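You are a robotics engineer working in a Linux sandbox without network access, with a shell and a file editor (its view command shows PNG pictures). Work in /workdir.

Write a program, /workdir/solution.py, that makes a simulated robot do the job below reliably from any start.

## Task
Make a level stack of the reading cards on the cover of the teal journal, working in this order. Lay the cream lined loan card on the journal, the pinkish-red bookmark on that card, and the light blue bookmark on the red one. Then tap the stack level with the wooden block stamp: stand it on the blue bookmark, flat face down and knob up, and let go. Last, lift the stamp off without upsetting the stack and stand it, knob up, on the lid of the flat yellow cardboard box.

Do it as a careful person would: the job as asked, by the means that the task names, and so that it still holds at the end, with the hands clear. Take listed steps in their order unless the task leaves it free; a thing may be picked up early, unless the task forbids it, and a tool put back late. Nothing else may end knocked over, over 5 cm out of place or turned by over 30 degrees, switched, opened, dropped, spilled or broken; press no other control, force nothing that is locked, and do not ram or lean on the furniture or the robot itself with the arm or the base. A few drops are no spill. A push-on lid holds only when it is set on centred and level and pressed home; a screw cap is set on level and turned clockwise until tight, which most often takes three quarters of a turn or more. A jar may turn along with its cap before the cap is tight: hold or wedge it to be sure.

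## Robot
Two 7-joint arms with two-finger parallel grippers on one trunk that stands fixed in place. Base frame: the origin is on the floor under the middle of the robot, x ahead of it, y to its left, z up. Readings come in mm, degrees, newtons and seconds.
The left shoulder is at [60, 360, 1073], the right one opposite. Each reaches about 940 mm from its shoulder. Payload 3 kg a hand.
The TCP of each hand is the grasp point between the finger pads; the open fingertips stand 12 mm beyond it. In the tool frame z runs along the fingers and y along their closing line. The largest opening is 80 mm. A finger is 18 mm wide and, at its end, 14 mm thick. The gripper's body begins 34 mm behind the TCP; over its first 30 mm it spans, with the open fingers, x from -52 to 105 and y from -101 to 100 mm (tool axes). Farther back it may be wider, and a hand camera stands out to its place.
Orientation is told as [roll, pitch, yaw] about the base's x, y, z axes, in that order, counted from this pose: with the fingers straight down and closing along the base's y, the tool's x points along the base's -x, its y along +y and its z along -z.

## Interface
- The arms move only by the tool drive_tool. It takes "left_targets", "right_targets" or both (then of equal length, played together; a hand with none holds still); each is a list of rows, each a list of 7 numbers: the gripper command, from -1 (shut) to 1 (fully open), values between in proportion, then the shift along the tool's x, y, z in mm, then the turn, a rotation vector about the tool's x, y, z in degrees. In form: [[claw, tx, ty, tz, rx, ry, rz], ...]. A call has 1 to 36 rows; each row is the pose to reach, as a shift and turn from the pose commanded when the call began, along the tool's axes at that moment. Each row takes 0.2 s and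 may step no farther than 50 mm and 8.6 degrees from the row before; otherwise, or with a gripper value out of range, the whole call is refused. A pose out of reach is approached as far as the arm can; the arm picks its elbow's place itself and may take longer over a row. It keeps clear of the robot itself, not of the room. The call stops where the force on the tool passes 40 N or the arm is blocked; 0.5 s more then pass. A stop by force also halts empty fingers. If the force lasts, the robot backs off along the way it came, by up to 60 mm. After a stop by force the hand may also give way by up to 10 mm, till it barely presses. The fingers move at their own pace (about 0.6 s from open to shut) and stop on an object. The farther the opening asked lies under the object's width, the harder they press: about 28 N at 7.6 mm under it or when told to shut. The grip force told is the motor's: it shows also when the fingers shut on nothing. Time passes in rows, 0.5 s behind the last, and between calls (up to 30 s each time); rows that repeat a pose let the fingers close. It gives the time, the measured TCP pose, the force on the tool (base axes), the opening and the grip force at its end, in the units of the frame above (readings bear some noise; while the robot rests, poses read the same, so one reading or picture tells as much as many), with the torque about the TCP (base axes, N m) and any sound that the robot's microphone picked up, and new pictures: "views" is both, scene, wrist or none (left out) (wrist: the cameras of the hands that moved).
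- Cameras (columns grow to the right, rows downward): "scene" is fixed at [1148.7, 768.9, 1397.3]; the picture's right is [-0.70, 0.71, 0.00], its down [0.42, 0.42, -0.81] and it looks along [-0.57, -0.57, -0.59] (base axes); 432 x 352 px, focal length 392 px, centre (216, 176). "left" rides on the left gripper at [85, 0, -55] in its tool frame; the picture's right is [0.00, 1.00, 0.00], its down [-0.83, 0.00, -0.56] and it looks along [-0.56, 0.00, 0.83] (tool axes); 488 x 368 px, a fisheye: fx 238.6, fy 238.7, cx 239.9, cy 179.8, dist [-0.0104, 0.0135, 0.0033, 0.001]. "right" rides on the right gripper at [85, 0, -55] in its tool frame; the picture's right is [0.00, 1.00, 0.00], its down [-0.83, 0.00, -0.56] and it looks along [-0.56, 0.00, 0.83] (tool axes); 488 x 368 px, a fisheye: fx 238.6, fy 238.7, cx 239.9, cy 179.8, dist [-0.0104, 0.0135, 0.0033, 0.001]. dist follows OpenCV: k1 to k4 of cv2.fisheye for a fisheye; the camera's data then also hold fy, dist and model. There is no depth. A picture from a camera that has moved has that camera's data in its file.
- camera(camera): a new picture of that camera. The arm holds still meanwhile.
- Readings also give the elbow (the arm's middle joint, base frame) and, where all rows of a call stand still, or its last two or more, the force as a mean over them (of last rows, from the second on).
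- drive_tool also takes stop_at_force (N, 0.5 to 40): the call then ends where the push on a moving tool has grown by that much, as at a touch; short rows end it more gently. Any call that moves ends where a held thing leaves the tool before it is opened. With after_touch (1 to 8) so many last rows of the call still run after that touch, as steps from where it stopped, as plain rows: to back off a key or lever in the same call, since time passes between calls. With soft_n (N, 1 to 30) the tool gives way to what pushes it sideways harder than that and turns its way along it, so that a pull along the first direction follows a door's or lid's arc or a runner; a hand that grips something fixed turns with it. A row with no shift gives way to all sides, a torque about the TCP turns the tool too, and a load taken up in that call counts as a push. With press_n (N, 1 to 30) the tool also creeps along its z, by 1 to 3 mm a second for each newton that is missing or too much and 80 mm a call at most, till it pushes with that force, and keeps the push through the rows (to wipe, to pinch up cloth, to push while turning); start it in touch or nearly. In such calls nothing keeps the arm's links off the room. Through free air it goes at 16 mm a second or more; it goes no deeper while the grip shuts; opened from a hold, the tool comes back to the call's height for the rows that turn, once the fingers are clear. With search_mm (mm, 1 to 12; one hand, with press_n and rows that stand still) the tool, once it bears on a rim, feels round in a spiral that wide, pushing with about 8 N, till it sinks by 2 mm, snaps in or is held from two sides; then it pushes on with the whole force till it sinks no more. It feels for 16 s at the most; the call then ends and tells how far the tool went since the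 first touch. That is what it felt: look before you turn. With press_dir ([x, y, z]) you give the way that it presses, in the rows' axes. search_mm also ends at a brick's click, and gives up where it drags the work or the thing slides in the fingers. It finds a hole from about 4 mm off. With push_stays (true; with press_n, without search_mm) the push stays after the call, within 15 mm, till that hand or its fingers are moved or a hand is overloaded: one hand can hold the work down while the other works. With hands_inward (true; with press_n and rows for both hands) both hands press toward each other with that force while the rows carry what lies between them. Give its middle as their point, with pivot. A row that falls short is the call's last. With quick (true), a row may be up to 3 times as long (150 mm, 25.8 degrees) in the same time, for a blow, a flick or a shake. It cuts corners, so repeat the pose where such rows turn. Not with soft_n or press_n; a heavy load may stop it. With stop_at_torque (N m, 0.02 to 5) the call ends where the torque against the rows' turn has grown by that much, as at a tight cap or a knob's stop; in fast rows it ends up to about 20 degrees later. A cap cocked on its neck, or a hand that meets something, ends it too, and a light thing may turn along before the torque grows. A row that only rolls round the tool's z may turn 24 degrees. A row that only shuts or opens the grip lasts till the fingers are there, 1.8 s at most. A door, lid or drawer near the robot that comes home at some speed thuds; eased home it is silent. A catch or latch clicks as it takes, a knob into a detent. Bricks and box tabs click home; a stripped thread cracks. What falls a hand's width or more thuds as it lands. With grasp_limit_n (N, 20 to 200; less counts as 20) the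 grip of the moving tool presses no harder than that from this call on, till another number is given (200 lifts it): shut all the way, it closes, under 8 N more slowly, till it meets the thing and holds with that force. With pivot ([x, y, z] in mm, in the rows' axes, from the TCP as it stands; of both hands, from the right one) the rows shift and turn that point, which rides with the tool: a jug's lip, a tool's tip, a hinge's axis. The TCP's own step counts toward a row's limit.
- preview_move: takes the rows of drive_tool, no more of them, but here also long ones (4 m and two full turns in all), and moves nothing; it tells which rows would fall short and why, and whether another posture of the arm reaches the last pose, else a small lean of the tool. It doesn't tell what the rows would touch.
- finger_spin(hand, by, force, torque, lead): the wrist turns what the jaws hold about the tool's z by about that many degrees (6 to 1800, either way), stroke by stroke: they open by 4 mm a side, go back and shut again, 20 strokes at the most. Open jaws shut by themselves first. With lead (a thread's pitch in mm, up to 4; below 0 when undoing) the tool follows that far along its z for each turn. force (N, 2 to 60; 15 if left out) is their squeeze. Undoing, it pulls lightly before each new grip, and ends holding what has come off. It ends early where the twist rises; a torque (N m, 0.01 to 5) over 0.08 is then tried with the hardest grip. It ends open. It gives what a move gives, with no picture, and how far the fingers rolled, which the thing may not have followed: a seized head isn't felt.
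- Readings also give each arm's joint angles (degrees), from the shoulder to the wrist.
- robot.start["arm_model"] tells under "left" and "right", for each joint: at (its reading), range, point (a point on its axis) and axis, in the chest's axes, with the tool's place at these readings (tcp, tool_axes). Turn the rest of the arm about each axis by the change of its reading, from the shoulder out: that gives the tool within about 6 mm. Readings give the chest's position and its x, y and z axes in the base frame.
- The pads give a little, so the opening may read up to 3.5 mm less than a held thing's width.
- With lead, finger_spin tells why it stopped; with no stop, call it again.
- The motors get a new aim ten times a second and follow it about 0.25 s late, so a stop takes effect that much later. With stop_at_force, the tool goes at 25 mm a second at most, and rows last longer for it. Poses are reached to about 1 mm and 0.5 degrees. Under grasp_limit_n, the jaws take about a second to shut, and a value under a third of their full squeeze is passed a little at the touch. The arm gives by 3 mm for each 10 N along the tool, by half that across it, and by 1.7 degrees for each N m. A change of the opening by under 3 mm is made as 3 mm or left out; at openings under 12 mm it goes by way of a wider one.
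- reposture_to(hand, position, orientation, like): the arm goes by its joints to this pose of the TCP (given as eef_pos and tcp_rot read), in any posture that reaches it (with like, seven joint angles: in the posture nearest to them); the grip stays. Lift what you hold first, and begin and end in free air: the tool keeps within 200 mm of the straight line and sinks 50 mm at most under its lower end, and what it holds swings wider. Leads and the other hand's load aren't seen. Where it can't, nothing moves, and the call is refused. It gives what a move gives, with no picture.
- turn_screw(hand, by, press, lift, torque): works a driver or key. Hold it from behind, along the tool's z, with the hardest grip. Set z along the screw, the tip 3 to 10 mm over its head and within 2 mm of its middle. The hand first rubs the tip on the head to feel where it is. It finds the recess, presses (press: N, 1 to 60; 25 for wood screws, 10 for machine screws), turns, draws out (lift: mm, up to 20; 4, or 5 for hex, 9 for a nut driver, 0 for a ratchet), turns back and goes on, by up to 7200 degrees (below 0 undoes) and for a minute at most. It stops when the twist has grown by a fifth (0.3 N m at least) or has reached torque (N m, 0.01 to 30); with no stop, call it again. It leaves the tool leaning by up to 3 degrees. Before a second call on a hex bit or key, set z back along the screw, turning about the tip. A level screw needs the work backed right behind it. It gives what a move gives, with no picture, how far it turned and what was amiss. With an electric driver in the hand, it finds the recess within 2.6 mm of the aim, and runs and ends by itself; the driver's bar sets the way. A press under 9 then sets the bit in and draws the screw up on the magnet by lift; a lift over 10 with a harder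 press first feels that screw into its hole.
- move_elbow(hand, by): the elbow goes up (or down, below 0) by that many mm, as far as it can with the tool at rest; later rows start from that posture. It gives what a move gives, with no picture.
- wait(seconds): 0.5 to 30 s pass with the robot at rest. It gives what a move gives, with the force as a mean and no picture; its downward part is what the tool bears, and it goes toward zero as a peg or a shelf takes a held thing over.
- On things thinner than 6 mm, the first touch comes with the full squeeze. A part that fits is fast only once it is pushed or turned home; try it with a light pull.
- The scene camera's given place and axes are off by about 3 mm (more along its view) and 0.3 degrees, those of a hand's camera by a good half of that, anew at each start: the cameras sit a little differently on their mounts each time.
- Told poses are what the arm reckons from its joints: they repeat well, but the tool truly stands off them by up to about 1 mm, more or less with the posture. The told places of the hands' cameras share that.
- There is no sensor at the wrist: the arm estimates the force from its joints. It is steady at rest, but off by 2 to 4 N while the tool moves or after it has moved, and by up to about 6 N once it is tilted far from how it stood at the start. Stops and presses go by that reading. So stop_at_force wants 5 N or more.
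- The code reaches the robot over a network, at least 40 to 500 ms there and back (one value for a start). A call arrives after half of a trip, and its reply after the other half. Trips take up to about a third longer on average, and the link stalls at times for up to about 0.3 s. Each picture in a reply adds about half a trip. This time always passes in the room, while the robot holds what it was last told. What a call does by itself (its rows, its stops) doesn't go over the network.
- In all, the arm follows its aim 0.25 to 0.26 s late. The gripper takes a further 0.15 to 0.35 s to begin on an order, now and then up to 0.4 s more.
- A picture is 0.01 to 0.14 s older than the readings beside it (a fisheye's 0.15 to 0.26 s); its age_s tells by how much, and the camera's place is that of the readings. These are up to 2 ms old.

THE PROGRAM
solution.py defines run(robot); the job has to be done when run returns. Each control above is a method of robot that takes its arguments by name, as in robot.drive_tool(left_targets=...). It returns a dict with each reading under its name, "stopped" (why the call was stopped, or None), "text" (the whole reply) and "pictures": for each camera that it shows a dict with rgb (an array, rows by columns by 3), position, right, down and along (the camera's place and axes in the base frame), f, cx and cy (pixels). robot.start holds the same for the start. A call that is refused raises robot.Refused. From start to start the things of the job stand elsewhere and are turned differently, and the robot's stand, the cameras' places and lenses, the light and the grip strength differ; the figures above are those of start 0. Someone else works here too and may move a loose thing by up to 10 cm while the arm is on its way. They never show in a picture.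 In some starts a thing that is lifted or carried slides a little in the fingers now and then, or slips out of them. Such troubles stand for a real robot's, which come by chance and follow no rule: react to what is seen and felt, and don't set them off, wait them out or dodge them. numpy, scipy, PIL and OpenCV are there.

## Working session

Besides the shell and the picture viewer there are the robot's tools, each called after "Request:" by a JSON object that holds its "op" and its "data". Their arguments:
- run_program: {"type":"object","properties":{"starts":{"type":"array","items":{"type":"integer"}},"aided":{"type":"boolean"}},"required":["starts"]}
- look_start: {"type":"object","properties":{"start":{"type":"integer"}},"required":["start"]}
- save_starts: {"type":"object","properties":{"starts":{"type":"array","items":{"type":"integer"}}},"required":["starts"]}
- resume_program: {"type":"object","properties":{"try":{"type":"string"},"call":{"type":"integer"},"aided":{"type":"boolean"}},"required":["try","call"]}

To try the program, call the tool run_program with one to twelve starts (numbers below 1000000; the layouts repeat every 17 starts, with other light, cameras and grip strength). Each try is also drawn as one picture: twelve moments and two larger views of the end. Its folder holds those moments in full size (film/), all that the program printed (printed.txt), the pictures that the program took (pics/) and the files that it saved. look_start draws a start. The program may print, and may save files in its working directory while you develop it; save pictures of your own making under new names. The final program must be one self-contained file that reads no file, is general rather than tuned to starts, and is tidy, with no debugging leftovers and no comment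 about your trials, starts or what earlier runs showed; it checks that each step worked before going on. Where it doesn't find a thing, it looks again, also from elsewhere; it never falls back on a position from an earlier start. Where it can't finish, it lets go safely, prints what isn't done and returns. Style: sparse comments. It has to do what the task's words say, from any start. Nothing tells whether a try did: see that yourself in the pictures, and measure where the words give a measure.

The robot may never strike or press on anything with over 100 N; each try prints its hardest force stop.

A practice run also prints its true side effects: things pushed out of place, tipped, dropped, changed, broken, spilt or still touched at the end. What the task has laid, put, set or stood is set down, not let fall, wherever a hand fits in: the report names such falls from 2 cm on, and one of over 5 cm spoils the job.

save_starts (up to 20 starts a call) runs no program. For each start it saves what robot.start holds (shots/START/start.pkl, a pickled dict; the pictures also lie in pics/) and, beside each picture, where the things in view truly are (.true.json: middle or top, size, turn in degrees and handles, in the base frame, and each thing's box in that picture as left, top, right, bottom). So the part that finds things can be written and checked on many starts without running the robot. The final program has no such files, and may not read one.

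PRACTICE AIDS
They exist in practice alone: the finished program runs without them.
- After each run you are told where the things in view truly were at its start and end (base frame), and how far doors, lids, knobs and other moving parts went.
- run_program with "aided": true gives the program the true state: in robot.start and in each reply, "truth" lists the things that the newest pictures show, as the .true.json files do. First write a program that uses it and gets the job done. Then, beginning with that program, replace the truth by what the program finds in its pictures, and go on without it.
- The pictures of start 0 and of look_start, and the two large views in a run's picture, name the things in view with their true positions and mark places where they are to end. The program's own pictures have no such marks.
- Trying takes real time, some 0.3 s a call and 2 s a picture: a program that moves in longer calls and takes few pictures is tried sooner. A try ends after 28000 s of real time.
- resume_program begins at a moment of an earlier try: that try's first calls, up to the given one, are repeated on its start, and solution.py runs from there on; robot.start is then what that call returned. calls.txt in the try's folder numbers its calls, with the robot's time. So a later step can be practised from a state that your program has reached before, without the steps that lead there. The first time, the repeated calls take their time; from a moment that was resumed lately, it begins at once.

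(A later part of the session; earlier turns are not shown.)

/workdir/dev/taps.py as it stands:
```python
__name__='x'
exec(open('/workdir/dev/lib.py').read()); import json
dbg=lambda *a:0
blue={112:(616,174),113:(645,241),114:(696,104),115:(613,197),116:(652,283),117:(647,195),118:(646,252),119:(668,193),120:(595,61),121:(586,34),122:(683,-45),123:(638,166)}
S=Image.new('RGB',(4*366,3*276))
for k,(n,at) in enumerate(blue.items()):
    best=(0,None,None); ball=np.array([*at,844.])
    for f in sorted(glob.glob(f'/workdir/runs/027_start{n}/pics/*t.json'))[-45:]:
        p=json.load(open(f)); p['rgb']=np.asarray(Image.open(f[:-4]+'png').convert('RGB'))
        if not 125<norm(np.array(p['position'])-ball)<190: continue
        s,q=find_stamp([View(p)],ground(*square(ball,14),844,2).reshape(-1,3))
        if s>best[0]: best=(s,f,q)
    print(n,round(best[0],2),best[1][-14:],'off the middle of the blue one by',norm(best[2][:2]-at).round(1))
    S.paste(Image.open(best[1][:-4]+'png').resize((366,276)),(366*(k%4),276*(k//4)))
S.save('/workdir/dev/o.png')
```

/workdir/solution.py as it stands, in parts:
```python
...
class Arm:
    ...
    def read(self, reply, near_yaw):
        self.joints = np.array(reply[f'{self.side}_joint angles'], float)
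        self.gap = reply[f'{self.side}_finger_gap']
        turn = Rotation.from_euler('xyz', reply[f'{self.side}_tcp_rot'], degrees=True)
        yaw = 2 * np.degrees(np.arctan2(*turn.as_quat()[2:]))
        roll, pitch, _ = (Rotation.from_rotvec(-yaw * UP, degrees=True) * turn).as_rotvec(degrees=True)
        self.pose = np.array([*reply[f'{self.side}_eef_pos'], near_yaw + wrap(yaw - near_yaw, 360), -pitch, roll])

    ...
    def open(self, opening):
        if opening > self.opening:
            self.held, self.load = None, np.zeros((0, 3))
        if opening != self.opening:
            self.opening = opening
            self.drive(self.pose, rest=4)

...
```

Request:
{"op": "run_program", "data": {"starts": [136,137,138,139,140,141,142,143,144,145,146,147], "aided": false}}

```text
start 136: the program ran to its end; ended at 373 s after 171 calls; force stops 3, the hardest at 67 N; side effects: none; picture: runs/032_start136/film.png
truly, at the start (base frame, mm): loan card middle [584.0, 507.0, 760.0], turned 117.0 degrees; hand-bound journal middle [674.0, 190.0, 769.0], turned -137.0 degrees; wooden bookmark middle [663.0, -33.0, 761.0], turned 132.0 degrees; wooden bookmark middle [623.0, -285.0, 761.0], turned -65.0 degrees; rubber stamp middle [871.0, 451.0, 796.0], turned 42.0 degrees; book plate box middle [787.0, -142.0, 771.0], turned 3.0 degrees; tag embosser lever middle [941.0, -147.0, 979.0], turned to -0.0 degrees (shut 0.0, open 70.0); leather tag middle [906.0, -246.0, 762.0], turned -84.0 degrees; tag embosser ram middle [957.0, -145.0, 824.0], slid to -0.0 (shut -1.0, open 30.0); badge middle [864.0, -24.0, 763.0], turned -84.0 degrees; badge middle [932.0, -17.0, 763.0], turned -75.0 degrees; leather tag middle [1001.0, -236.0,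 762.0], turned -79.0 degrees
truly, at the end (base frame, mm): loan card middle [670.0, 197.0, 778.0], turned 133.0 degrees; hand-bound journal middle [674.0, 190.0, 769.0], turned -137.0 degrees; wooden bookmark middle [671.0, 197.0, 780.0], turned 134.0 degrees; wooden bookmark middle [672.0, 196.0, 783.0], turned -45.0 degrees; rubber stamp middle [786.0, -138.0, 818.0], turned -26.0 degrees; book plate box middle [788.0, -142.0, 771.0], turned 3.0 degrees
truly, parts that move: tag embosser lever turns from 0 (shut) to 70 (open) degrees: -0 at the start, -0 to -0 on the way, -0 at the end; tag embosser ram slides from -1 (shut) to 30 (open) mm: -0 at the start, -0 to -0 on the way, -0 at the end; badge press lever turns from 0 (shut) to 70 (open) degrees: -0 at the start, -0 to -0 on the way, -0 at the end; badge press ram slides from -1 (shut) to 34 (open) mm: -0 at the start, -0 to -0 on the way, -0 at the end; badge press die slide slides from 0 (shut) to 65 (open) mm: 0 at the start, 0 to 0 on the way, 0 at the end; nail lamp 60 second button slides from 0 (shut) to 3 (open) mm: -0 at the start, -0 to -0 on the way, -0 at the end; nail lamp 30 second button slides from 0 (shut) to 3 (open) mm: -0 at the start, -0 to -0 on the way, -0 at the end; book press hand wheel turns from 0 (shut) to 1080 (open) degrees: 0 at the start, 0 to 0 on the way, 0 at the end

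start 137: the program ran to its end; ended at 339 s after 165 calls; force stops 0; side effects: none; picture: runs/032_start137/film.png
truly, at the start (base frame, mm): loan card middle [729.0, 493.0, 760.0], turned 121.0 degrees; hand-bound journal middle [598.0, 62.0, 769.0], turned 24.0 degrees; wooden bookmark middle [596.0, -91.0, 761.0], turned 0.0 degrees; wooden bookmark middle [590.0, -193.0, 761.0], turned 128.0 degrees; rubber stamp middle [883.0, 120.0, 796.0], turned -136.0 degrees; book plate box middle [735.0, -437.0, 771.0], turned 123.0 degrees; press-on nail set middle [822.0, 253.0, 771.0], turned -94.0 degrees; press-on nail set middle [867.0, 250.0, 771.0], turned -90.0 degrees; press-on nail set middle [912.0, 247.0, 771.0], turned -86.0 degrees; tag embosser lever middle [863.0, -251.0, 979.0], turned to -0.0 degrees (shut 0.0, open 70.0); nail lamp 60 second button middle [1000.0, 366.0, 852.0], slid to -0.0 (shut 0.0, open 3.0); badge press lever middle [913.0, -4.0, 1064.0], turned to -0.0 degrees (shut 0.0, open 70.0); nail lamp 30 second button middle [1005.0, 446.0, 852.0], slid to -0.0 (shut 0.0, open 3.0); badge press ram middle [935.0, -5.0, 853.0], slid to -0.0 (shut -1.0, open 34.0); leather tag middle [812.0, -343.0, 762.0], turned -94.0 degrees; nail lamp tray middle [1010.0, 406.0, 771.0], slid to 0.0 (shut 0.0, open 120.0)
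truly, at the end (base frame, mm): loan card middle [596.0, 65.0, 778.0], turned 114.0 degrees; hand-bound journal middle [598.0, 62.0, 769.0], turned 24.0 degrees; wooden bookmark middle [595.0, 65.0, 780.0], turned -66.0 degrees; wooden bookmark middle [595.0, 64.0, 783.0], turned 114.0 degrees; rubber stamp middle [730.0, -439.0, 818.0], turned -26.0 degrees; book plate box middle [735.0, -437.0, 771.0], turned 123.0 degrees
truly, parts that move: tag embosser lever turns from 0 (shut) to 70 (open) degrees: -0 at the start, -0 to -0 on the way, -0 at the end; nail lamp 60 second button slides from 0 (shut) to 3 (open) mm: -0 at the start, -0 to -0 on the way, -0 at the end; badge press lever turns from 0 (shut) to 70 (open) degrees: -0 at the start, -0 to -0 on the way, -0 at the end; nail lamp 30 second button slides from 0 (shut) to 3 (open) mm: -0 at the start, -0 to -0 on the way, -0 at the end; badge press ram slides from -1 (shut) to 34 (open) mm: -0 at the start, -0 to -0 on the way, -0 at the end; nail lamp tray slides from 0 (shut) to 120 (open) mm: 0 at the start, 0 to 0 on the way, 0 at the end; badge press die slide slides from 0 (shut) to 65 (open) mm: 0 at the start, 0 to 0 on the way, 0 at the end; tag embosser ram slides from -1 (shut) to 30 (open) mm: -0 at the start, -0 to -0 on the way, -0 at the end

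start 138: the program ran to its end; ended at 598 s after 268 calls; force stops 0; side effects: none; picture: runs/032_start138/film.png
truly, at the start (base frame, mm): loan card middle [608.0, 291.0, 760.0], turned -142.0 degrees; hand-bound journal middle [583.0, 38.0, 769.0], turned -168.0 degrees; wooden bookmark middle [730.0, -98.0, 761.0], turned 81.0 degrees; wooden bookmark middle [614.0, -247.0, 761.0], turned -125.0 degrees; rubber stamp middle [781.0, 82.0, 796.0], turned -140.0 degrees; book plate box middle [708.0, -484.0, 771.0], turned 22.0 degrees; press-on nail set middle [800.0, 286.0, 771.0], turned -86.0 degrees; press-on nail set middle [845.0, 289.0, 771.0], turned -82.0 degrees; badge press lever middle [928.0, 45.0, 1064.0], turned to -0.0 degrees (shut 0.0, open 70.0); press-on nail set middle [890.0, 293.0, 771.0], turned -78.0 degrees; badge press ram middle [949.0, 46.0, 853.0], slid to -0.0 (shut -1.0, open 34.0); nail lamp 60 second button middle [960.0, 423.0, 852.0], slid to -0.0 (shut 0.0, open 3.0); badge press die slide middle [942.0, 46.0, 787.0], slid to 0.0 (shut 0.0, open 65.0); nail lamp 30 second button middle [954.0, 503.0, 852.0], slid to -0.0 (shut 0.0, open 3.0); badge middle [839.0, -82.0, 763.0], turned -86.0 degrees; tag embosser lever middle [913.0, -207.0, 979.0], turned to -0.0 degrees (shut 0.0, open 70.0)
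truly, at the end (base frame, mm): loan card middle [581.0, 33.0, 778.0], turned 101.0 degrees; hand-bound journal middle [583.0, 38.0, 769.0], turned -168.0 degrees; wooden bookmark middle [580.0, 36.0, 780.0], turned 100.0 degrees; wooden bookmark middle [577.0, 33.0, 783.0], turned -77.0 degrees; rubber stamp middle [707.0, -487.0, 818.0], turned 120.0 degrees; book plate box middle [708.0, -484.0, 771.0], turned 22.0 degrees
truly, parts that move: badge press lever turns from 0 (shut) to 70 (open) degrees: -0 at the start, -0 to -0 on the way, -0 at the end; badge press ram slides from -1 (shut) to 34 (open) mm: -0 at the start, -0 to -0 on the way, -0 at the end; nail lamp 60 second button slides from 0 (shut) to 3 (open) mm: -0 at the start, -0 to -0 on the way, -0 at the end; badge press die slide slides from 0 (shut) to 65 (open) mm: 0 at the start, 0 to 0 on the way, 0 at the end; nail lamp 30 second button slides from 0 (shut) to 3 (open) mm: -0 at the start, -0 to -0 on the way, -0 at the end; tag embosser lever turns from 0 (shut) to 70 (open) degrees: -0 at the start, -0 to -0 on the way, -0 at the end; nail lamp tray slides from 0 (shut) to 120 (open) mm: 0 at the start, 0 to 0 on the way, 0 at the end; photo printer ribbon lid turns from 0 (shut) to 100 (open) degrees: -0 at the start, -0 to -0 on the way, -0 at the end
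Setback: the blue slipped from the fingers
Setback: the stamp slipped from the fingers

start 139: the program ran to its end; ended at 314 s after 135 calls; force stops 1, the hardest at 40 N; side effects: none; picture: runs/032_start139/film.png
truly, at the start (base frame, mm): loan card middle [698.0, 347.0, 760.0], turned 164.0 degrees; hand-bound journal middle [680.0, -44.0, 769.0], turned 172.0 degrees; wooden bookmark middle [560.0, 49.0, 761.0], turned 94.0 degrees; wooden bookmark middle [658.0, -194.0, 761.0], turned 117.0 degrees; rubber stamp middle [871.0, 282.0, 796.0], turned -151.0 degrees; book plate box middle [664.0, -464.0, 771.0], turned 124.0 degrees; tag embosser lever middle [856.0, -319.0, 979.0], turned to -0.0 degrees (shut 0.0, open 70.0); leather tag middle [802.0, -410.0, 762.0], turned -96.0 degrees; tag embosser ram middle [871.0, -321.0, 824.0], slid to -0.0 (shut -1.0, open 30.0); badge middle [804.0, -184.0, 763.0], turned -96.0 degrees; leather tag middle [897.0, -419.0, 762.0], turned -91.0 degrees; badge middle [872.0, -190.0, 763.0], turned -87.0 degrees; badge press lever middle [914.0, -74.0, 1064.0], turned to -0.0 degrees (shut 0.0, open 70.0); press-on nail set middle [830.0, 186.0, 771.0], turned -96.0 degrees; book press hand wheel middle [911.0, -636.0, 952.0], turned to 0.0 degrees (shut 0.0, open 1080.0); badge middle [939.0, -197.0, 763.0], turned -78.0 degrees
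truly, at the end (base frame, mm): loan card middle [681.0, -44.0, 778.0], turned 82.0 degrees; hand-bound journal middle [680.0, -44.0, 769.0], turned 172.0 degrees; wooden bookmark middle [680.0, -44.0, 780.0], turned 82.0 degrees; wooden bookmark middle [678.0, -46.0, 783.0], turned 82.0 degrees; rubber stamp middle [658.0, -465.0, 818.0], turned 65.0 degrees; book plate box middle [664.0, -463.0, 771.0], turned 124.0 degrees
truly, parts that move: tag embosser lever turns from 0 (shut) to 70 (open) degrees: -0 at the start, -0 to -0 on the way, -0 at the end; tag embosser ram slides from -1 (shut) to 30 (open) mm: -0 at the start, -0 to -0 on the way, -0 at the end; badge press lever turns from 0 (shut) to 70 (open) degrees: -0 at the start, -0 to -0 on the way, -0 at the end; book press hand wheel turns from 0 (shut) to 1080 (open) degrees: 0 at the start, 0 to 0 on the way, 0 at the end; badge press ram slides from -1 (shut) to 34 (open) mm: -0 at the start, -0 to -0 on the way, -0 at the end; nail lamp 60 second button slides from 0 (shut) to 3 (open) mm: -0 at the start, -0 to -0 on the way, -0 at the end; nail lamp 30 second button slides from 0 (shut) to 3 (open) mm: -0 at the start, -0 to -0 on the way, -0 at the end; badge press die slide slides from 0 (shut) to 65 (open) mm: 0 at the start, 0 to 0 on the way, 0 at the end

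start 140: the program ran to its end; ended at 487 s after 227 calls; force stops 0; side effects: none; picture: runs/032_start140/film.png
truly, at the start (base frame, mm): loan card middle [728.0, 483.0, 760.0], turned -45.0 degrees; hand-bound journal middle [646.0, 172.0, 769.0], turned 177.0 degrees; wooden bookmark middle [745.0, 149.0, 761.0], turned 93.0 degrees; wooden bookmark middle [697.0, -178.0, 761.0], turned 116.0 degrees; rubber stamp middle [791.0, 144.0, 796.0], turned 175.0 degrees; book plate box middle [661.0, -404.0, 771.0], turned 92.0 degrees; press-on nail set middle [780.0, 299.0, 771.0], turned -87.0 degrees; tag embosser lever middle [885.0, -196.0, 979.0], turned to -0.0 degrees (shut 0.0, open 70.0); press-on nail set middle [825.0, 301.0, 771.0], turned -83.0 degrees; press-on nail set middle [870.0, 304.0, 771.0], turned -79.0 degrees; leather tag middle [846.0, -294.0, 762.0], turned -87.0 degrees; tag embosser ram middle [900.0, -195.0, 824.0], slid to -0.0 (shut -1.0, open 30.0); nail lamp 60 second button middle [942.0, 434.0, 852.0], slid to -0.0 (shut 0.0, open 3.0); badge middle [812.0, -70.0, 763.0], turned -87.0 degrees; badge press lever middle [903.0, 56.0, 1064.0], turned to -0.0 degrees (shut 0.0, open 70.0); nail lamp 30 second button middle [937.0, 513.0, 852.0], slid to -0.0 (shut 0.0, open 3.0)
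truly, at the end (base frame, mm): loan card middle [648.0, 175.0, 778.0], turned -93.0 degrees; hand-bound journal middle [646.0, 172.0, 769.0], turned 177.0 degrees; wooden bookmark middle [648.0, 179.0, 780.0], turned 87.0 degrees; wooden bookmark middle [645.0, 171.0, 783.0], turned 83.0 degrees; rubber stamp middle [661.0, -405.0, 818.0], turned -177.0 degrees; book plate box middle [661.0, -404.0, 771.0], turned 92.0 degrees
truly, parts that move: tag embosser lever turns from 0 (shut) to 70 (open) degrees: -0 at the start, -0 to -0 on the way, -0 at the end; tag embosser ram slides from -1 (shut) to 30 (open) mm: -0 at the start, -0 to -0 on the way, -0 at the end; nail lamp 60 second button slides from 0 (shut) to 3 (open) mm: -0 at the start, -0 to -0 on the way, -0 at the end; badge press lever turns from 0 (shut) to 70 (open) degrees: -0 at the start, -0 to -0 on the way, -0 at the end; nail lamp 30 second button slides from 0 (shut) to 3 (open) mm: -0 at the start, -0 to -0 on the way, -0 at the end; badge press ram slides from -1 (shut) to 34 (open) mm: -0 at the start, -0 to -0 on the way, -0 at the end; badge press die slide slides from 0 (shut) to 65 (open) mm: 0 at the start, 0 to 0 on the way, 0 at the end; book press hand wheel turns from 0 (shut) to 1080 (open) degrees: 0 at the start, 0 to 0 on the way, 0 at the end
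Setback: the stamp slipped from the fingers

start 141: the program ran to its end; ended at 361 s after 164 calls; force stops 0; side effects: none; picture: runs/032_start141/film.png
truly, at the start (base frame, mm): loan card middle [582.0, 425.0, 760.0], turned -46.0 degrees; hand-bound journal middle [577.0, 189.0, 769.0], turned -175.0 degrees; wooden bookmark middle [608.0, -41.0, 761.0], turned 169.0 degrees; wooden bookmark middle [577.0, -162.0, 761.0], turned 172.0 degrees; rubber stamp middle [813.0, 109.0, 796.0], turned -79.0 degrees; book plate box middle [731.0, -477.0, 771.0], turned 128.0 degrees; tag embosser lever middle [868.0, -197.0, 979.0], turned to -0.0 degrees (shut 0.0, open 70.0); leather tag middle [824.0, -292.0, 762.0], turned -90.0 degrees; press-on nail set middle [792.0, 303.0, 771.0], turned -90.0 degrees; tag embosser ram middle [883.0, -197.0, 824.0], slid to -0.0 (shut -1.0, open 30.0); press-on nail set middle [837.0, 303.0, 771.0], turned -86.0 degrees; badge middle [803.0, -67.0, 763.0], turned -90.0 degrees; badge press lever middle [901.0, 53.0, 1064.0], turned to -0.0 degrees (shut 0.0, open 70.0)
truly, at the end (base frame, mm): loan card middle [577.0, 191.0, 778.0], turned -85.0 degrees; hand-bound journal middle [577.0, 189.0, 769.0], turned -175.0 degrees; wooden bookmark middle [575.0, 191.0, 780.0], turned 95.0 degrees; wooden bookmark middle [574.0, 193.0, 783.0], turned 95.0 degrees; rubber stamp middle [724.0, -469.0, 818.0], turned -145.0 degrees; book plate box middle [731.0, -477.0, 771.0], turned 128.0 degrees
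truly, parts that move: tag embosser lever turns from 0 (shut) to 70 (open) degrees: -0 at the start, -0 to -0 on the way, -0 at the end; tag embosser ram slides from -1 (shut) to 30 (open) mm: -0 at the start, -0 to -0 on the way, -0 at the end; badge press lever turns from 0 (shut) to 70 (open) degrees: -0 at the start, -0 to -0 on the way, -0 at the end; badge press ram slides from -1 (shut) to 34 (open) mm: -0 at the start, -0 to -0 on the way, -0 at the end; badge press die slide slides from 0 (shut) to 65 (open) mm: 0 at the start, 0 to 0 on the way, 0 at the end; nail lamp 60 second button slides from 0 (shut) to 3 (open) mm: -0 at the start, -0 to -0 on the way, -0 at the end; nail lamp 30 second button slides from 0 (shut) to 3 (open) mm: -0 at the start, -0 to -0 on the way, -0 at the end; book press hand wheel turns from 0 (shut) to 1080 (open) degrees: 0 at the start, 0 to 0 on the way, 0 at the end

start 142: the program ran to its end; ended at 373 s after 177 calls; force stops 2, the hardest at 40 N; side effects: none; picture: runs/032_start142/film.png
truly, at the start (base frame, mm): loan card middle [672.0, 365.0, 760.0], turned -28.0 degrees; hand-bound journal middle [784.0, 87.0, 769.0], turned 92.0 degrees; wooden bookmark middle [706.0, -89.0, 761.0], turned 60.0 degrees; wooden bookmark middle [613.0, -189.0, 761.0], turned 178.0 degrees; rubber stamp middle [939.0, 163.0, 796.0], turned 145.0 degrees; book plate box middle [753.0, -336.0, 771.0], turned -12.0 degrees; tag embosser lever middle [921.0, -232.0, 979.0], turned to -0.0 degrees (shut 0.0, open 70.0); leather tag middle [879.0, -329.0, 762.0], turned -88.0 degrees; tag embosser ram middle [936.0, -232.0, 824.0], slid to -0.0 (shut -1.0, open 30.0); badge middle [851.0, -105.0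, 763.0], turned -88.0 degrees; press-on nail set middle [828.0, 264.0, 771.0], turned -88.0 degrees
truly, at the end (base frame, mm): loan card middle [784.0, 88.0, 778.0], turned 2.0 degrees; hand-bound journal middle [784.0, 87.0, 769.0], turned 92.0 degrees; wooden bookmark middle [785.0, 88.0, 780.0], turned 2.0 degrees; wooden bookmark middle [784.0, 89.0, 783.0], turned -178.0 degrees; rubber stamp middle [751.0, -336.0, 818.0], turned -160.0 degrees; book plate box middle [753.0, -336.0, 771.0], turned -12.0 degrees
truly, parts that move: tag embosser lever turns from 0 (shut) to 70 (open) degrees: -0 at the start, -0 to -0 on the way, -0 at the end; tag embosser ram slides from -1 (shut) to 30 (open) mm: -0 at the start, -0 to -0 on the way, -0 at the end; badge press lever turns from 0 (shut) to 70 (open) degrees: -0 at the start, -0 to -0 on the way, -0 at the end; badge press ram slides from -1 (shut) to 34 (open) mm: -0 at the start, -0 to -0 on the way, -0 at the end; badge press die slide slides from 0 (shut) to 65 (open) mm: 0 at the start, 0 to 0 on the way, 0 at the end; nail lamp 60 second button slides from 0 (shut) to 3 (open) mm: -0 at the start, -0 to -0 on the way, -0 at the end; nail lamp 30 second button slides from 0 (shut) to 3 (open) mm: -0 at the start, -0 to -0 on the way, -0 at the end; book press hand wheel turns from 0 (shut) to 1080 (open) degrees: 0 at the start, 0 to 0 on the way, 0 at the end

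start 143: the program ran to its end; ended at 316 s after 158 calls; force stops 0; side effects: none; picture: runs/032_start143/film.png
truly, at the start (base frame, mm): loan card middle [602.0, 357.0, 760.0], turned -145.0 degrees; hand-bound journal middle [632.0, 194.0, 769.0], turned -8.0 degrees; wooden bookmark middle [698.0, 17.0, 761.0], turned 90.0 degrees; wooden bookmark middle [719.0, -131.0, 761.0], turned -55.0 degrees; rubber stamp middle [803.0, 90.0, 796.0], turned 45.0 degrees; book plate box middle [714.0, -349.0, 771.0], turned 46.0 degrees; tag embosser lever middle [905.0, -181.0, 979.0], turned to -0.0 degrees (shut 0.0, open 70.0); leather tag middle [862.0, -276.0, 762.0], turned -89.0 degrees; tag embosser ram middle [921.0, -180.0, 824.0], slid to -0.0 (shut -1.0, open 30.0); badge middle [840.0, -51.0, 763.0], turned -89.0 degrees; badge middle [907.0, -51.0, 763.0], turned -80.0 degrees; press-on nail set middle [826.0, 319.0, 771.0], turned -89.0 degrees; leather tag middle [957.0, -275.0, 762.0], turned -84.0 degrees; badge press lever middle [937.0, 70.0, 1064.0], turned to -0.0 degrees (shut 0.0, open 70.0)
truly, at the end (base frame, mm): loan card middle [632.0, 194.0, 778.0], turned 81.0 degrees; hand-bound journal middle [632.0, 194.0, 769.0], turned -8.0 degrees; wooden bookmark middle [632.0, 193.0, 780.0], turned 80.0 degrees; wooden bookmark middle [632.0, 197.0, 783.0], turned 80.0 degrees; rubber stamp middle [716.0, -350.0, 818.0], turned 101.0 degrees; book plate box middle [714.0, -349.0, 771.0], turned 46.0 degrees
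truly, parts that move: tag embosser lever turns from 0 (shut) to 70 (open) degrees: -0 at the start, -0 to -0 on the way, -0 at the end; tag embosser ram slides from -1 (shut) to 30 (open) mm: -0 at the start, -0 to -0 on the way, -0 at the end; badge press lever turns from 0 (shut) to 70 (open) degrees: -0 at the start, -0 to -0 on the way, -0 at the end; badge press ram slides from -1 (shut) to 34 (open) mm: -0 at the start, -0 to -0 on the way, -0 at the end; badge press die slide slides from 0 (shut) to 65 (open) mm: 0 at the start, 0 to 0 on the way, 0 at the end; nail lamp 60 second button slides from 0 (shut) to 3 (open) mm: -0 at the start, -0 to -0 on the way, -0 at the end; nail lamp 30 second button slides from 0 (shut) to 3 (open) mm: -0 at the start, -0 to -0 on the way, -0 at the end; book press hand wheel turns from 0 (shut) to 1080 (open) degrees: 0 at the start, 0 to 0 on the way, 0 at the end

start 144: the program ran to its end; ended at 391 s after 198 calls; force stops 0; side effects: none; picture: runs/032_start144/film.png
truly, at the start (base frame, mm): loan card middle [612.0, 364.0, 760.0], turned -21.0 degrees; hand-bound journal middle [661.0, 181.0, 769.0], turned -86.0 degrees; wooden bookmark middle [677.0, -33.0, 761.0], turned -60.0 degrees; wooden bookmark middle [680.0, -164.0, 761.0], turned -164.0 degrees; rubber stamp middle [815.0, 91.0, 796.0], turned -103.0 degrees; book plate box middle [723.0, -297.0, 771.0], turned -149.0 degrees; tag embosser lever middle [873.0, -217.0, 979.0], turned to -0.0 degrees (shut 0.0, open 70.0); tag embosser ram middle [888.0, -218.0, 824.0], slid to -0.0 (shut -1.0, open 30.0); leather tag middle [826.0, -311.0, 762.0], turned -91.0 degrees; press-on nail set middle [809.0, 284.0, 771.0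], turned -91.0 degrees; badge middle [811.0, -86.0, 763.0], turned -91.0 degrees; press-on nail set middle [854.0, 283.0, 771.0], turned -87.0 degrees; badge middle [879.0, -88.0, 763.0], turned -82.0 degrees; badge press lever middle [912.0, 32.0, 1064.0], turned to -0.0 degrees (shut 0.0, open 70.0); leather tag middle [921.0, -313.0, 762.0], turned -86.0 degrees; press-on nail set middle [899.0, 282.0, 771.0], turned -83.0 degrees
truly, at the end (base frame, mm): loan card middle [662.0, 183.0, 778.0], turned 4.0 degrees; hand-bound journal middle [661.0, 181.0, 769.0], turned -86.0 degrees; wooden bookmark middle [662.0, 183.0, 780.0], turned 4.0 degrees; wooden bookmark middle [660.0, 183.0, 783.0], turned -177.0 degrees; rubber stamp middle [724.0, -298.0, 818.0], turned 151.0 degrees; book plate box middle [724.0, -297.0, 771.0], turned -149.0 degrees
truly, parts that move: tag embosser lever turns from 0 (shut) to 70 (open) degrees: -0 at the start, -0 to -0 on the way, -0 at the end; tag embosser ram slides from -1 (shut) to 30 (open) mm: -0 at the start, -0 to -0 on the way, -0 at the end; badge press lever turns from 0 (shut) to 70 (open) degrees: -0 at the start, -0 to -0 on the way, -0 at the end; book press hand wheel turns from 0 (shut) to 1080 (open) degrees: 0 at the start, 0 to 0 on the way, 0 at the end; badge press ram slides from -1 (shut) to 34 (open) mm: -0 at the start, -0 to -0 on the way, -0 at the end; badge press die slide slides from 0 (shut) to 65 (open) mm: 0 at the start, 0 to 0 on the way, 0 at the end; nail lamp 60 second button slides from 0 (shut) to 3 (open) mm: -0 at the start, -0 to -0 on the way, -0 at the end; nail lamp 30 second button slides from 0 (shut) to 3 (open) mm: -0 at the start, -0 to -0 on the way, -0 at the end
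Setback: the blue slipped from the fingers

start 145: the program ran to its end; ended at 387 s after 188 calls; force stops 0; side effects: none; picture: runs/032_start145/film.png
truly, at the start (base frame, mm): loan card middle [710.0, 400.0, 760.0], turned 50.0 degrees; hand-bound journal middle [691.0, -30.0, 769.0], turned 154.0 degrees; wooden bookmark middle [579.0, -28.0, 761.0], turned 84.0 degrees; wooden bookmark middle [622.0, -214.0, 761.0], turned -148.0 degrees; rubber stamp middle [738.0, 307.0, 796.0], turned 178.0 degrees; book plate box middle [626.0, -469.0, 771.0], turned 15.0 degrees; tag embosser lever middle [895.0, -282.0, 979.0], turned to -0.0 degrees (shut 0.0, open 70.0); badge middle [835.0, -149.0, 763.0], turned -92.0 degrees; leather tag middle [846.0, -375.0, 762.0], turned -92.0 degrees; tag embosser ram middle [910.0, -282.0, 824.0], slid to -0.0 (shut -1.0, open 30.0); badge middle [903.0, -152.0, 763.0], turned -83.0 degrees; press-on nail set middle [838.0, 221.0, 771.0], turned -92.0 degrees; leather tag middle [941.0, -378.0, 762.0], turned -87.0 degrees; badge press lever middle [937.0, -33.0, 1064.0], turned to -0.0 degrees (shut 0.0, open 70.0); badge middle [970.0, -154.0, 763.0], turned -74.0 degrees; press-on nail set middle [883.0, 219.0, 771.0], turned -88.0 degrees
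truly, at the end (base frame, mm): loan card middle [690.0, -31.0, 778.0], turned -116.0 degrees; hand-bound journal middle [691.0, -30.0, 769.0], turned 154.0 degrees; wooden bookmark middle [689.0, -31.0, 780.0], turned 63.0 degrees; wooden bookmark middle [687.0, -30.0, 783.0], turned -117.0 degrees; rubber stamp middle [623.0, -468.0, 818.0], turned -131.0 degrees; book plate box middle [626.0, -469.0, 771.0], turned 15.0 degrees
truly, parts that move: tag embosser lever turns from 0 (shut) to 70 (open) degrees: -0 at the start, -0 to -0 on the way, -0 at the end; tag embosser ram slides from -1 (shut) to 30 (open) mm: -0 at the start, -0 to -0 on the way, -0 at the end; badge press lever turns from 0 (shut) to 70 (open) degrees: -0 at the start, -0 to -0 on the way, -0 at the end; badge press ram slides from -1 (shut) to 34 (open) mm: -0 at the start, -0 to -0 on the way, -0 at the end; nail lamp 60 second button slides from 0 (shut) to 3 (open) mm: -0 at the start, -0 to -0 on the way, -0 at the end; nail lamp 30 second button slides from 0 (shut) to 3 (open) mm: -0 at the start, -0 to -0 on the way, -0 at the end; badge press die slide slides from 0 (shut) to 65 (open) mm: 0 at the start, 0 to 0 on the way, 0 at the end; book press hand wheel turns from 0 (shut) to 1080 (open) degrees: 0 at the start, 0 to 0 on the way, 0 at the end
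Setback: the fingers missed the blue

start 146: the program ran to its end; ended at 474 s after 207 calls; force stops 0; side effects: none; picture: runs/032_start146/film.png
truly, at the start (base frame, mm): loan card middle [722.0, 382.0, 760.0], turned 88.0 degrees; hand-bound journal middle [615.0, 172.0, 769.0], turned 149.0 degrees; wooden bookmark middle [725.0, -33.0, 761.0], turned 148.0 degrees; wooden bookmark middle [725.0, -160.0, 761.0], turned -154.0 degrees; rubber stamp middle [824.0, 102.0, 796.0], turned 13.0 degrees; book plate box middle [665.0, -329.0, 771.0], turned -37.0 degrees; tag embosser lever middle [933.0, -171.0, 979.0], turned to -0.0 degrees (shut 0.0, open 70.0); badge middle [856.0, -47.0, 763.0], turned -85.0 degrees; leather tag middle [898.0, -270.0, 762.0], turned -85.0 degrees
truly, at the end (base frame, mm): loan card middle [616.0, 172.0, 778.0], turned 59.0 degrees; hand-bound journal middle [615.0, 172.0, 769.0], turned 149.0 degrees; wooden bookmark middle [615.0, 173.0, 780.0], turned 59.0 degrees; wooden bookmark middle [615.0, 172.0, 783.0], turned 59.0 degrees; rubber stamp middle [667.0, -329.0, 818.0], turned 59.0 degrees; book plate box middle [665.0, -329.0, 771.0], turned -37.0 degrees
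truly, parts that move: tag embosser lever turns from 0 (shut) to 70 (open) degrees: -0 at the start, -0 to -0 on the way, -0 at the end; badge press lever turns from 0 (shut) to 70 (open) degrees: -0 at the start, -0 to -0 on the way, -0 at the end; badge press ram slides from -1 (shut) to 34 (open) mm: -0 at the start, -0 to -0 on the way, -0 at the end; badge press die slide slides from 0 (shut) to 65 (open) mm: 0 at the start, 0 to 0 on the way, 0 at the end; nail lamp 60 second button slides from 0 (shut) to 3 (open) mm: -0 at the start, -0 to -0 on the way, -0 at the end; nail lamp 30 second button slides from 0 (shut) to 3 (open) mm: -0 at the start, -0 to -0 on the way, -0 at the end; nail lamp tray slides from 0 (shut) to 120 (open) mm: 0 at the start, 0 to 0 on the way, 0 at the end; tag embosser ram slides from -1 (shut) to 30 (open) mm: -0 at the start, -0 to -0 on the way, -0 at the end
Setback: not found: blue

start 147: the program ran to its end; ended at 312 s after 154 calls; force stops 0; side effects: none; picture: runs/032_start147/film.png
truly, at the start (base frame, mm): loan card middle [566.0, 507.0, 760.0], turned 104.0 degrees; hand-bound journal middle [645.0, 249.0, 769.0], turned 106.0 degrees; wooden bookmark middle [598.0, 36.0, 761.0], turned -29.0 degrees; wooden bookmark middle [578.0, -75.0, 761.0], turned 35.0 degrees; rubber stamp middle [761.0, 135.0, 796.0], turned -124.0 degrees; book plate box middle [708.0, -252.0, 771.0], turned 53.0 degrees; tag embosser lever middle [878.0, -138.0, 979.0], turned to -0.0 degrees (shut 0.0, open 70.0); badge middle [806.0, -12.0, 763.0], turned -87.0 degrees; tag embosser ram middle [893.0, -137.0, 824.0], slid to -0.0 (shut -1.0, open 30.0); leather tag middle [839.0, -235.0, 762.0],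 turned -87.0 degrees; press-on nail set middle [776.0, 357.0, 771.0], turned -87.0 degrees; badge middle [874.0, -8.0, 763.0], turned -78.0 degrees; badge press lever middle [898.0, 113.0, 1064.0], turned to -0.0 degrees (shut 0.0, open 70.0); press-on nail set middle [821.0, 359.0, 771.0], turned -83.0 degrees; leather tag middle [933.0, -230.0, 762.0], turned -82.0 degrees; badge middle [942.0, -4.0, 763.0], turned -69.0 degrees
truly, at the end (base frame, mm): loan card middle [643.0, 246.0, 778.0], turned 15.0 degrees; hand-bound journal middle [645.0, 249.0, 769.0], turned 106.0 degrees; wooden bookmark middle [643.0, 246.0, 780.0], turned 15.0 degrees; wooden bookmark middle [642.0, 244.0, 783.0], turned 15.0 degrees; rubber stamp middle [704.0, -251.0, 818.0], turned -158.0 degrees; book plate box middle [708.0, -252.0, 771.0], turned 53.0 degrees
truly, parts that move: tag embosser lever turns from 0 (shut) to 70 (open) degrees: -0 at the start, -0 to -0 on the way, -0 at the end; tag embosser ram slides from -1 (shut) to 30 (open) mm: -0 at the start, -0 to -0 on the way, -0 at the end; badge press lever turns from 0 (shut) to 70 (open) degrees: -0 at the start, -0 to -0 on the way, -0 at the end; badge press ram slides from -1 (shut) to 34 (open) mm: -0 at the start, -0 to -0 on the way, -0 at the end; badge press die slide slides from 0 (shut) to 65 (open) mm: 0 at the start, 0 to 0 on the way, 0 at the end; nail lamp 60 second button slides from 0 (shut) to 3 (open) mm: -0 at the start, -0 to -0 on the way, -0 at the end; nail lamp 30 second button slides from 0 (shut) to 3 (open) mm: -0 at the start, -0 to -0 on the way, -0 at the end; book press hand wheel turns from 0 (shut) to 1080 (open) degrees: 0 at the start, 0 to 0 on the way, 0 at the end
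```

```bash
cd /workdir && cp solution.py /tmp/solution_032.py && python - <<'E'
import re
s=open('dev/taps.py').read()
s=re.sub(r'blue=\{.*\}','blue={136:(672,196),137:(595,64),138:(577,33),139:(678,-46),140:(645,171),141:(574,193),142:(784,89),143:(632,197),144:(660,183),145:(687,-30),146:(615,172),147:(642,244)}',s).replace('027_start','032_start')
open('dev/taps.py','w').write(s)
E
OMP_NUM_THREADS=1 python dev/taps.py; for n in $(seq 136 147); do echo "== $n"; cat runs/032_start$n/printed.txt; done; grep -n -i "stop\|force" runs/032_start136/calls.txt | grep -v stop_at_force | head
```

```text
136 0.66 /186_left.json off the middle of the blue one by 2.7
137 0.62 /156_left.json off the middle of the blue one by 1.6
138 0.65 /284_left.json off the middle of the blue one by 3.2
139 0.74 146_right.json off the middle of the blue one by 10.3
140 0.75 162_right.json off the middle of the blue one by 5.9
141 0.6 165_right.json off the middle of the blue one by 6.5
142 0.65 /180_left.json off the middle of the blue one by 5.0
143 0.74 168_right.json off the middle of the blue one by 0.5
144 0.61 /206_left.json off the middle of the blue one by 1.1
145 0.66 203_right.json off the middle of the blue one by 2.2
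146 0.53 224_right.json off the middle of the blue one by 5.6
147 0.61 /163_left.json off the middle of the blue one by 2.5
== 136
== 137
== 138
Setback: the blue slipped from the fingers
Setback: the stamp slipped from the fingers
== 139
== 140
Setback: the stamp slipped from the fingers
== 141
== 142
== 143
== 144
Setback: the blue slipped from the fingers
== 145
Setback: the fingers missed the blue
== 146
Setback: not found: blue
== 147
```

View /workdir/dev/o.png

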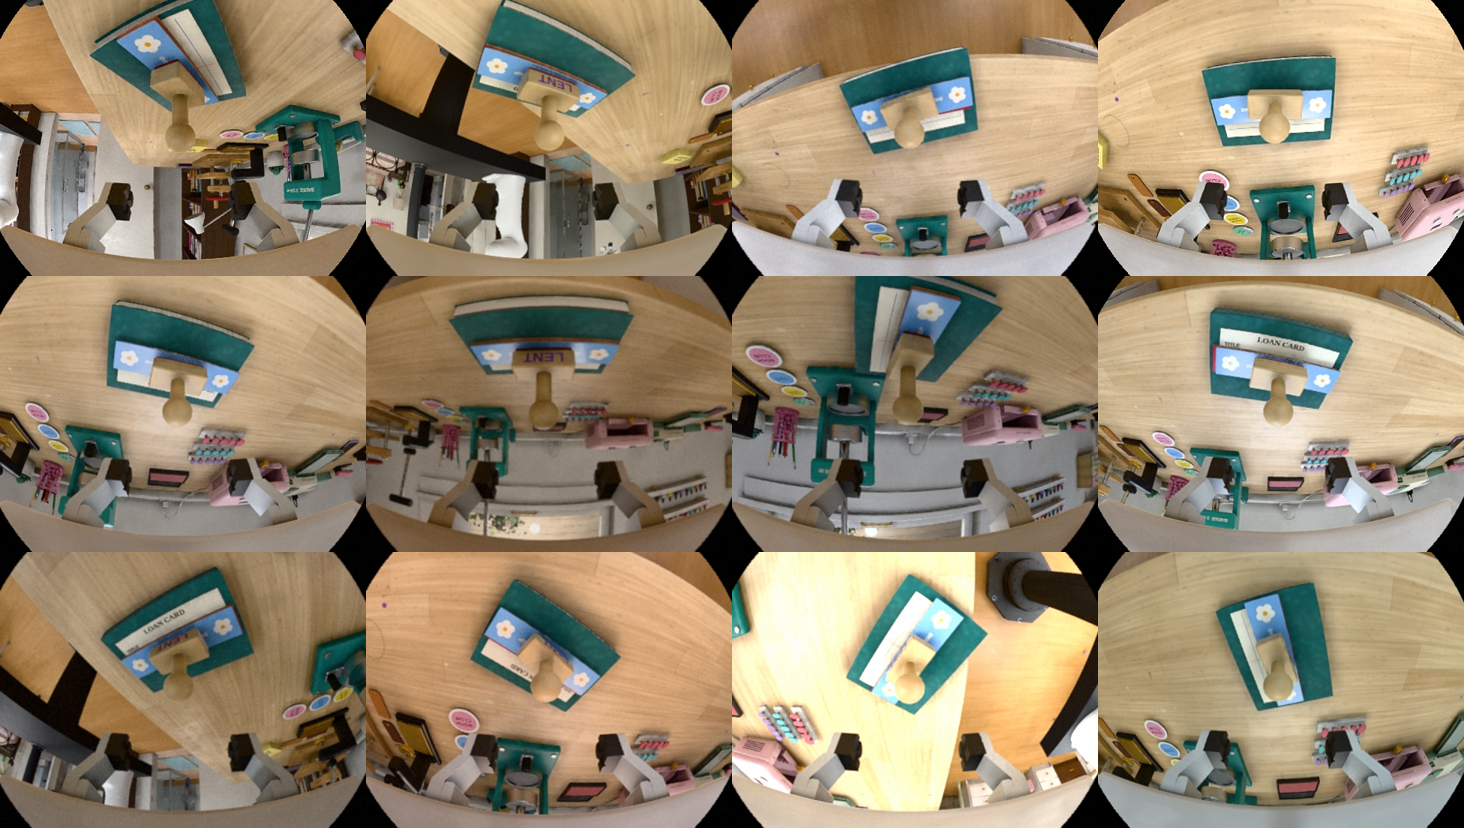

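View /workdir/runs/032_start138/film.png

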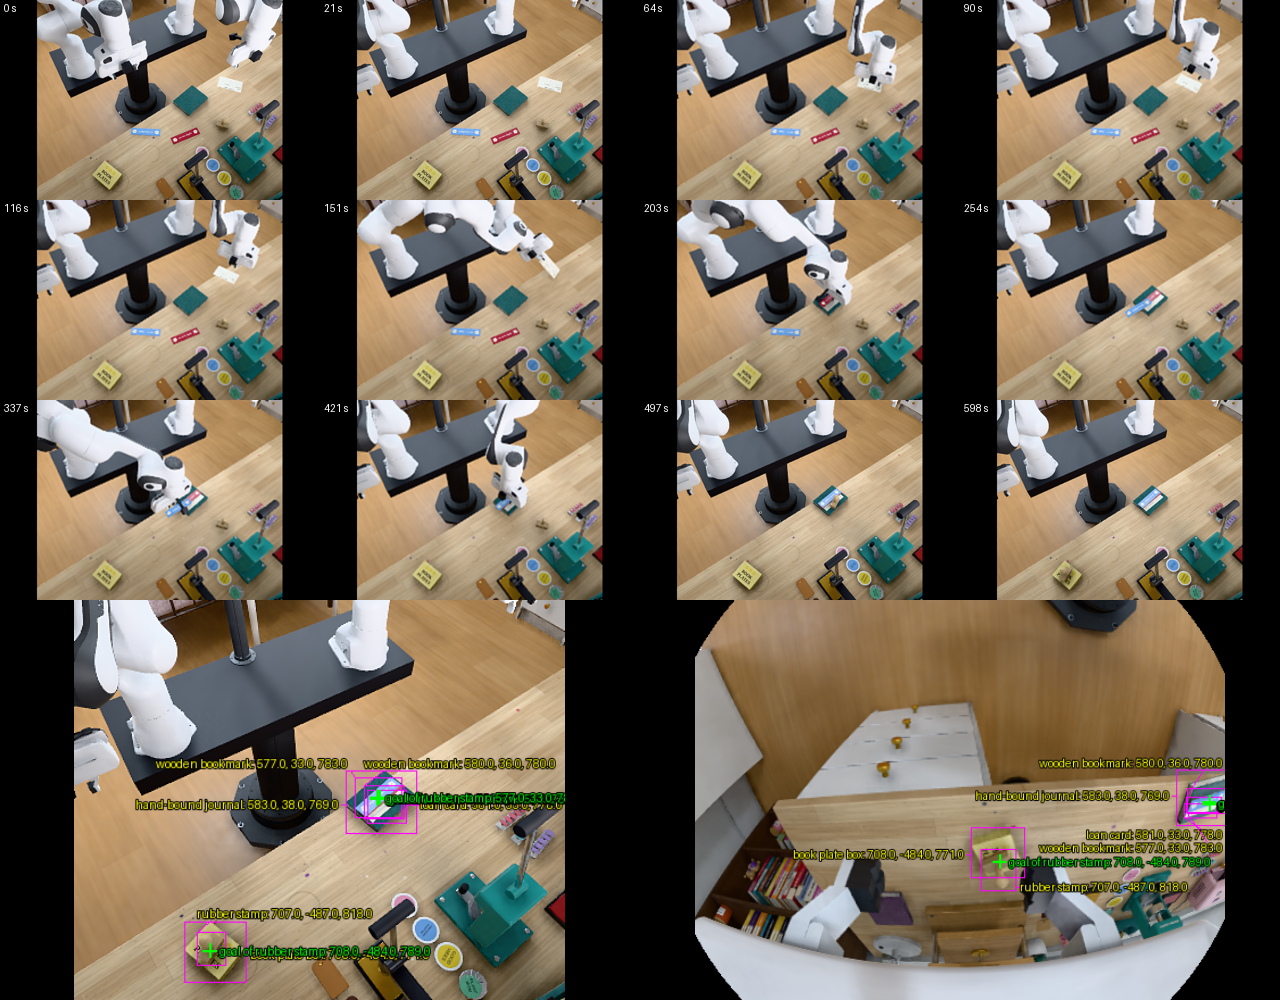

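```bash
cd /workdir && cmp solution.py /tmp/solution_032.py && echo same; grep -n "^import\|^from" solution.py; grep -n "#" solution.py; grep -n "print(" solution.py; awk 'length>120' solution.py | wc -l; python -m pyflakes solution.py 2>&1 | head
```

```text
same
2:from contextlib import suppress
3:from copy import deepcopy
4:from dataclasses import dataclass, replace
5:from functools import cached_property, partial
6:from itertools import combinations, product
8:import cv2
9:import numpy as np
10:from scipy import ndimage
11:from scipy.spatial.transform import Rotation
13:# Lengths are in mm and angles in degrees. Sizes: length, width, height.
18:FALLEN_KNOB = 23.5  # from the middle of a fallen stamp to its ball
21:BAD = 10  # the cost at which a move counts as impossible
170:# ---------------------------------------------------------------- seeing
563:# ---------------------------------------------------------------- moving
779:# ---------------------------------------------------------------- planning
788:# Spheres (x, y, z, radius) round the gripper's body, its camera and the wrist, in the tool's axes.
816:    # Where to hold a fallen stamp: ball, neck, block and the block's ends; how turned, how deep, at what cost.
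976:                # A low view tells little about how far off it stands.
1113:            # Pressed near the rim that it leans on, it would tip up on edge.
1246:# ---------------------------------------------------------------- the job
1271:    # ------------------------------------------------------------ getting about
1316:    # ------------------------------------------------------------ looking
1423:    # ------------------------------------------------------------ handling
1563:    # ------------------------------------------------------------ the card
1584:        # Turning takes the fingers wide apart, and so has to be done further in.
1639:    # ------------------------------------------------------------ the whole
1711:                print('Setback:', trouble)
1719:            print('Not done:', step)
0
python3.13: No module named pyflakes
```

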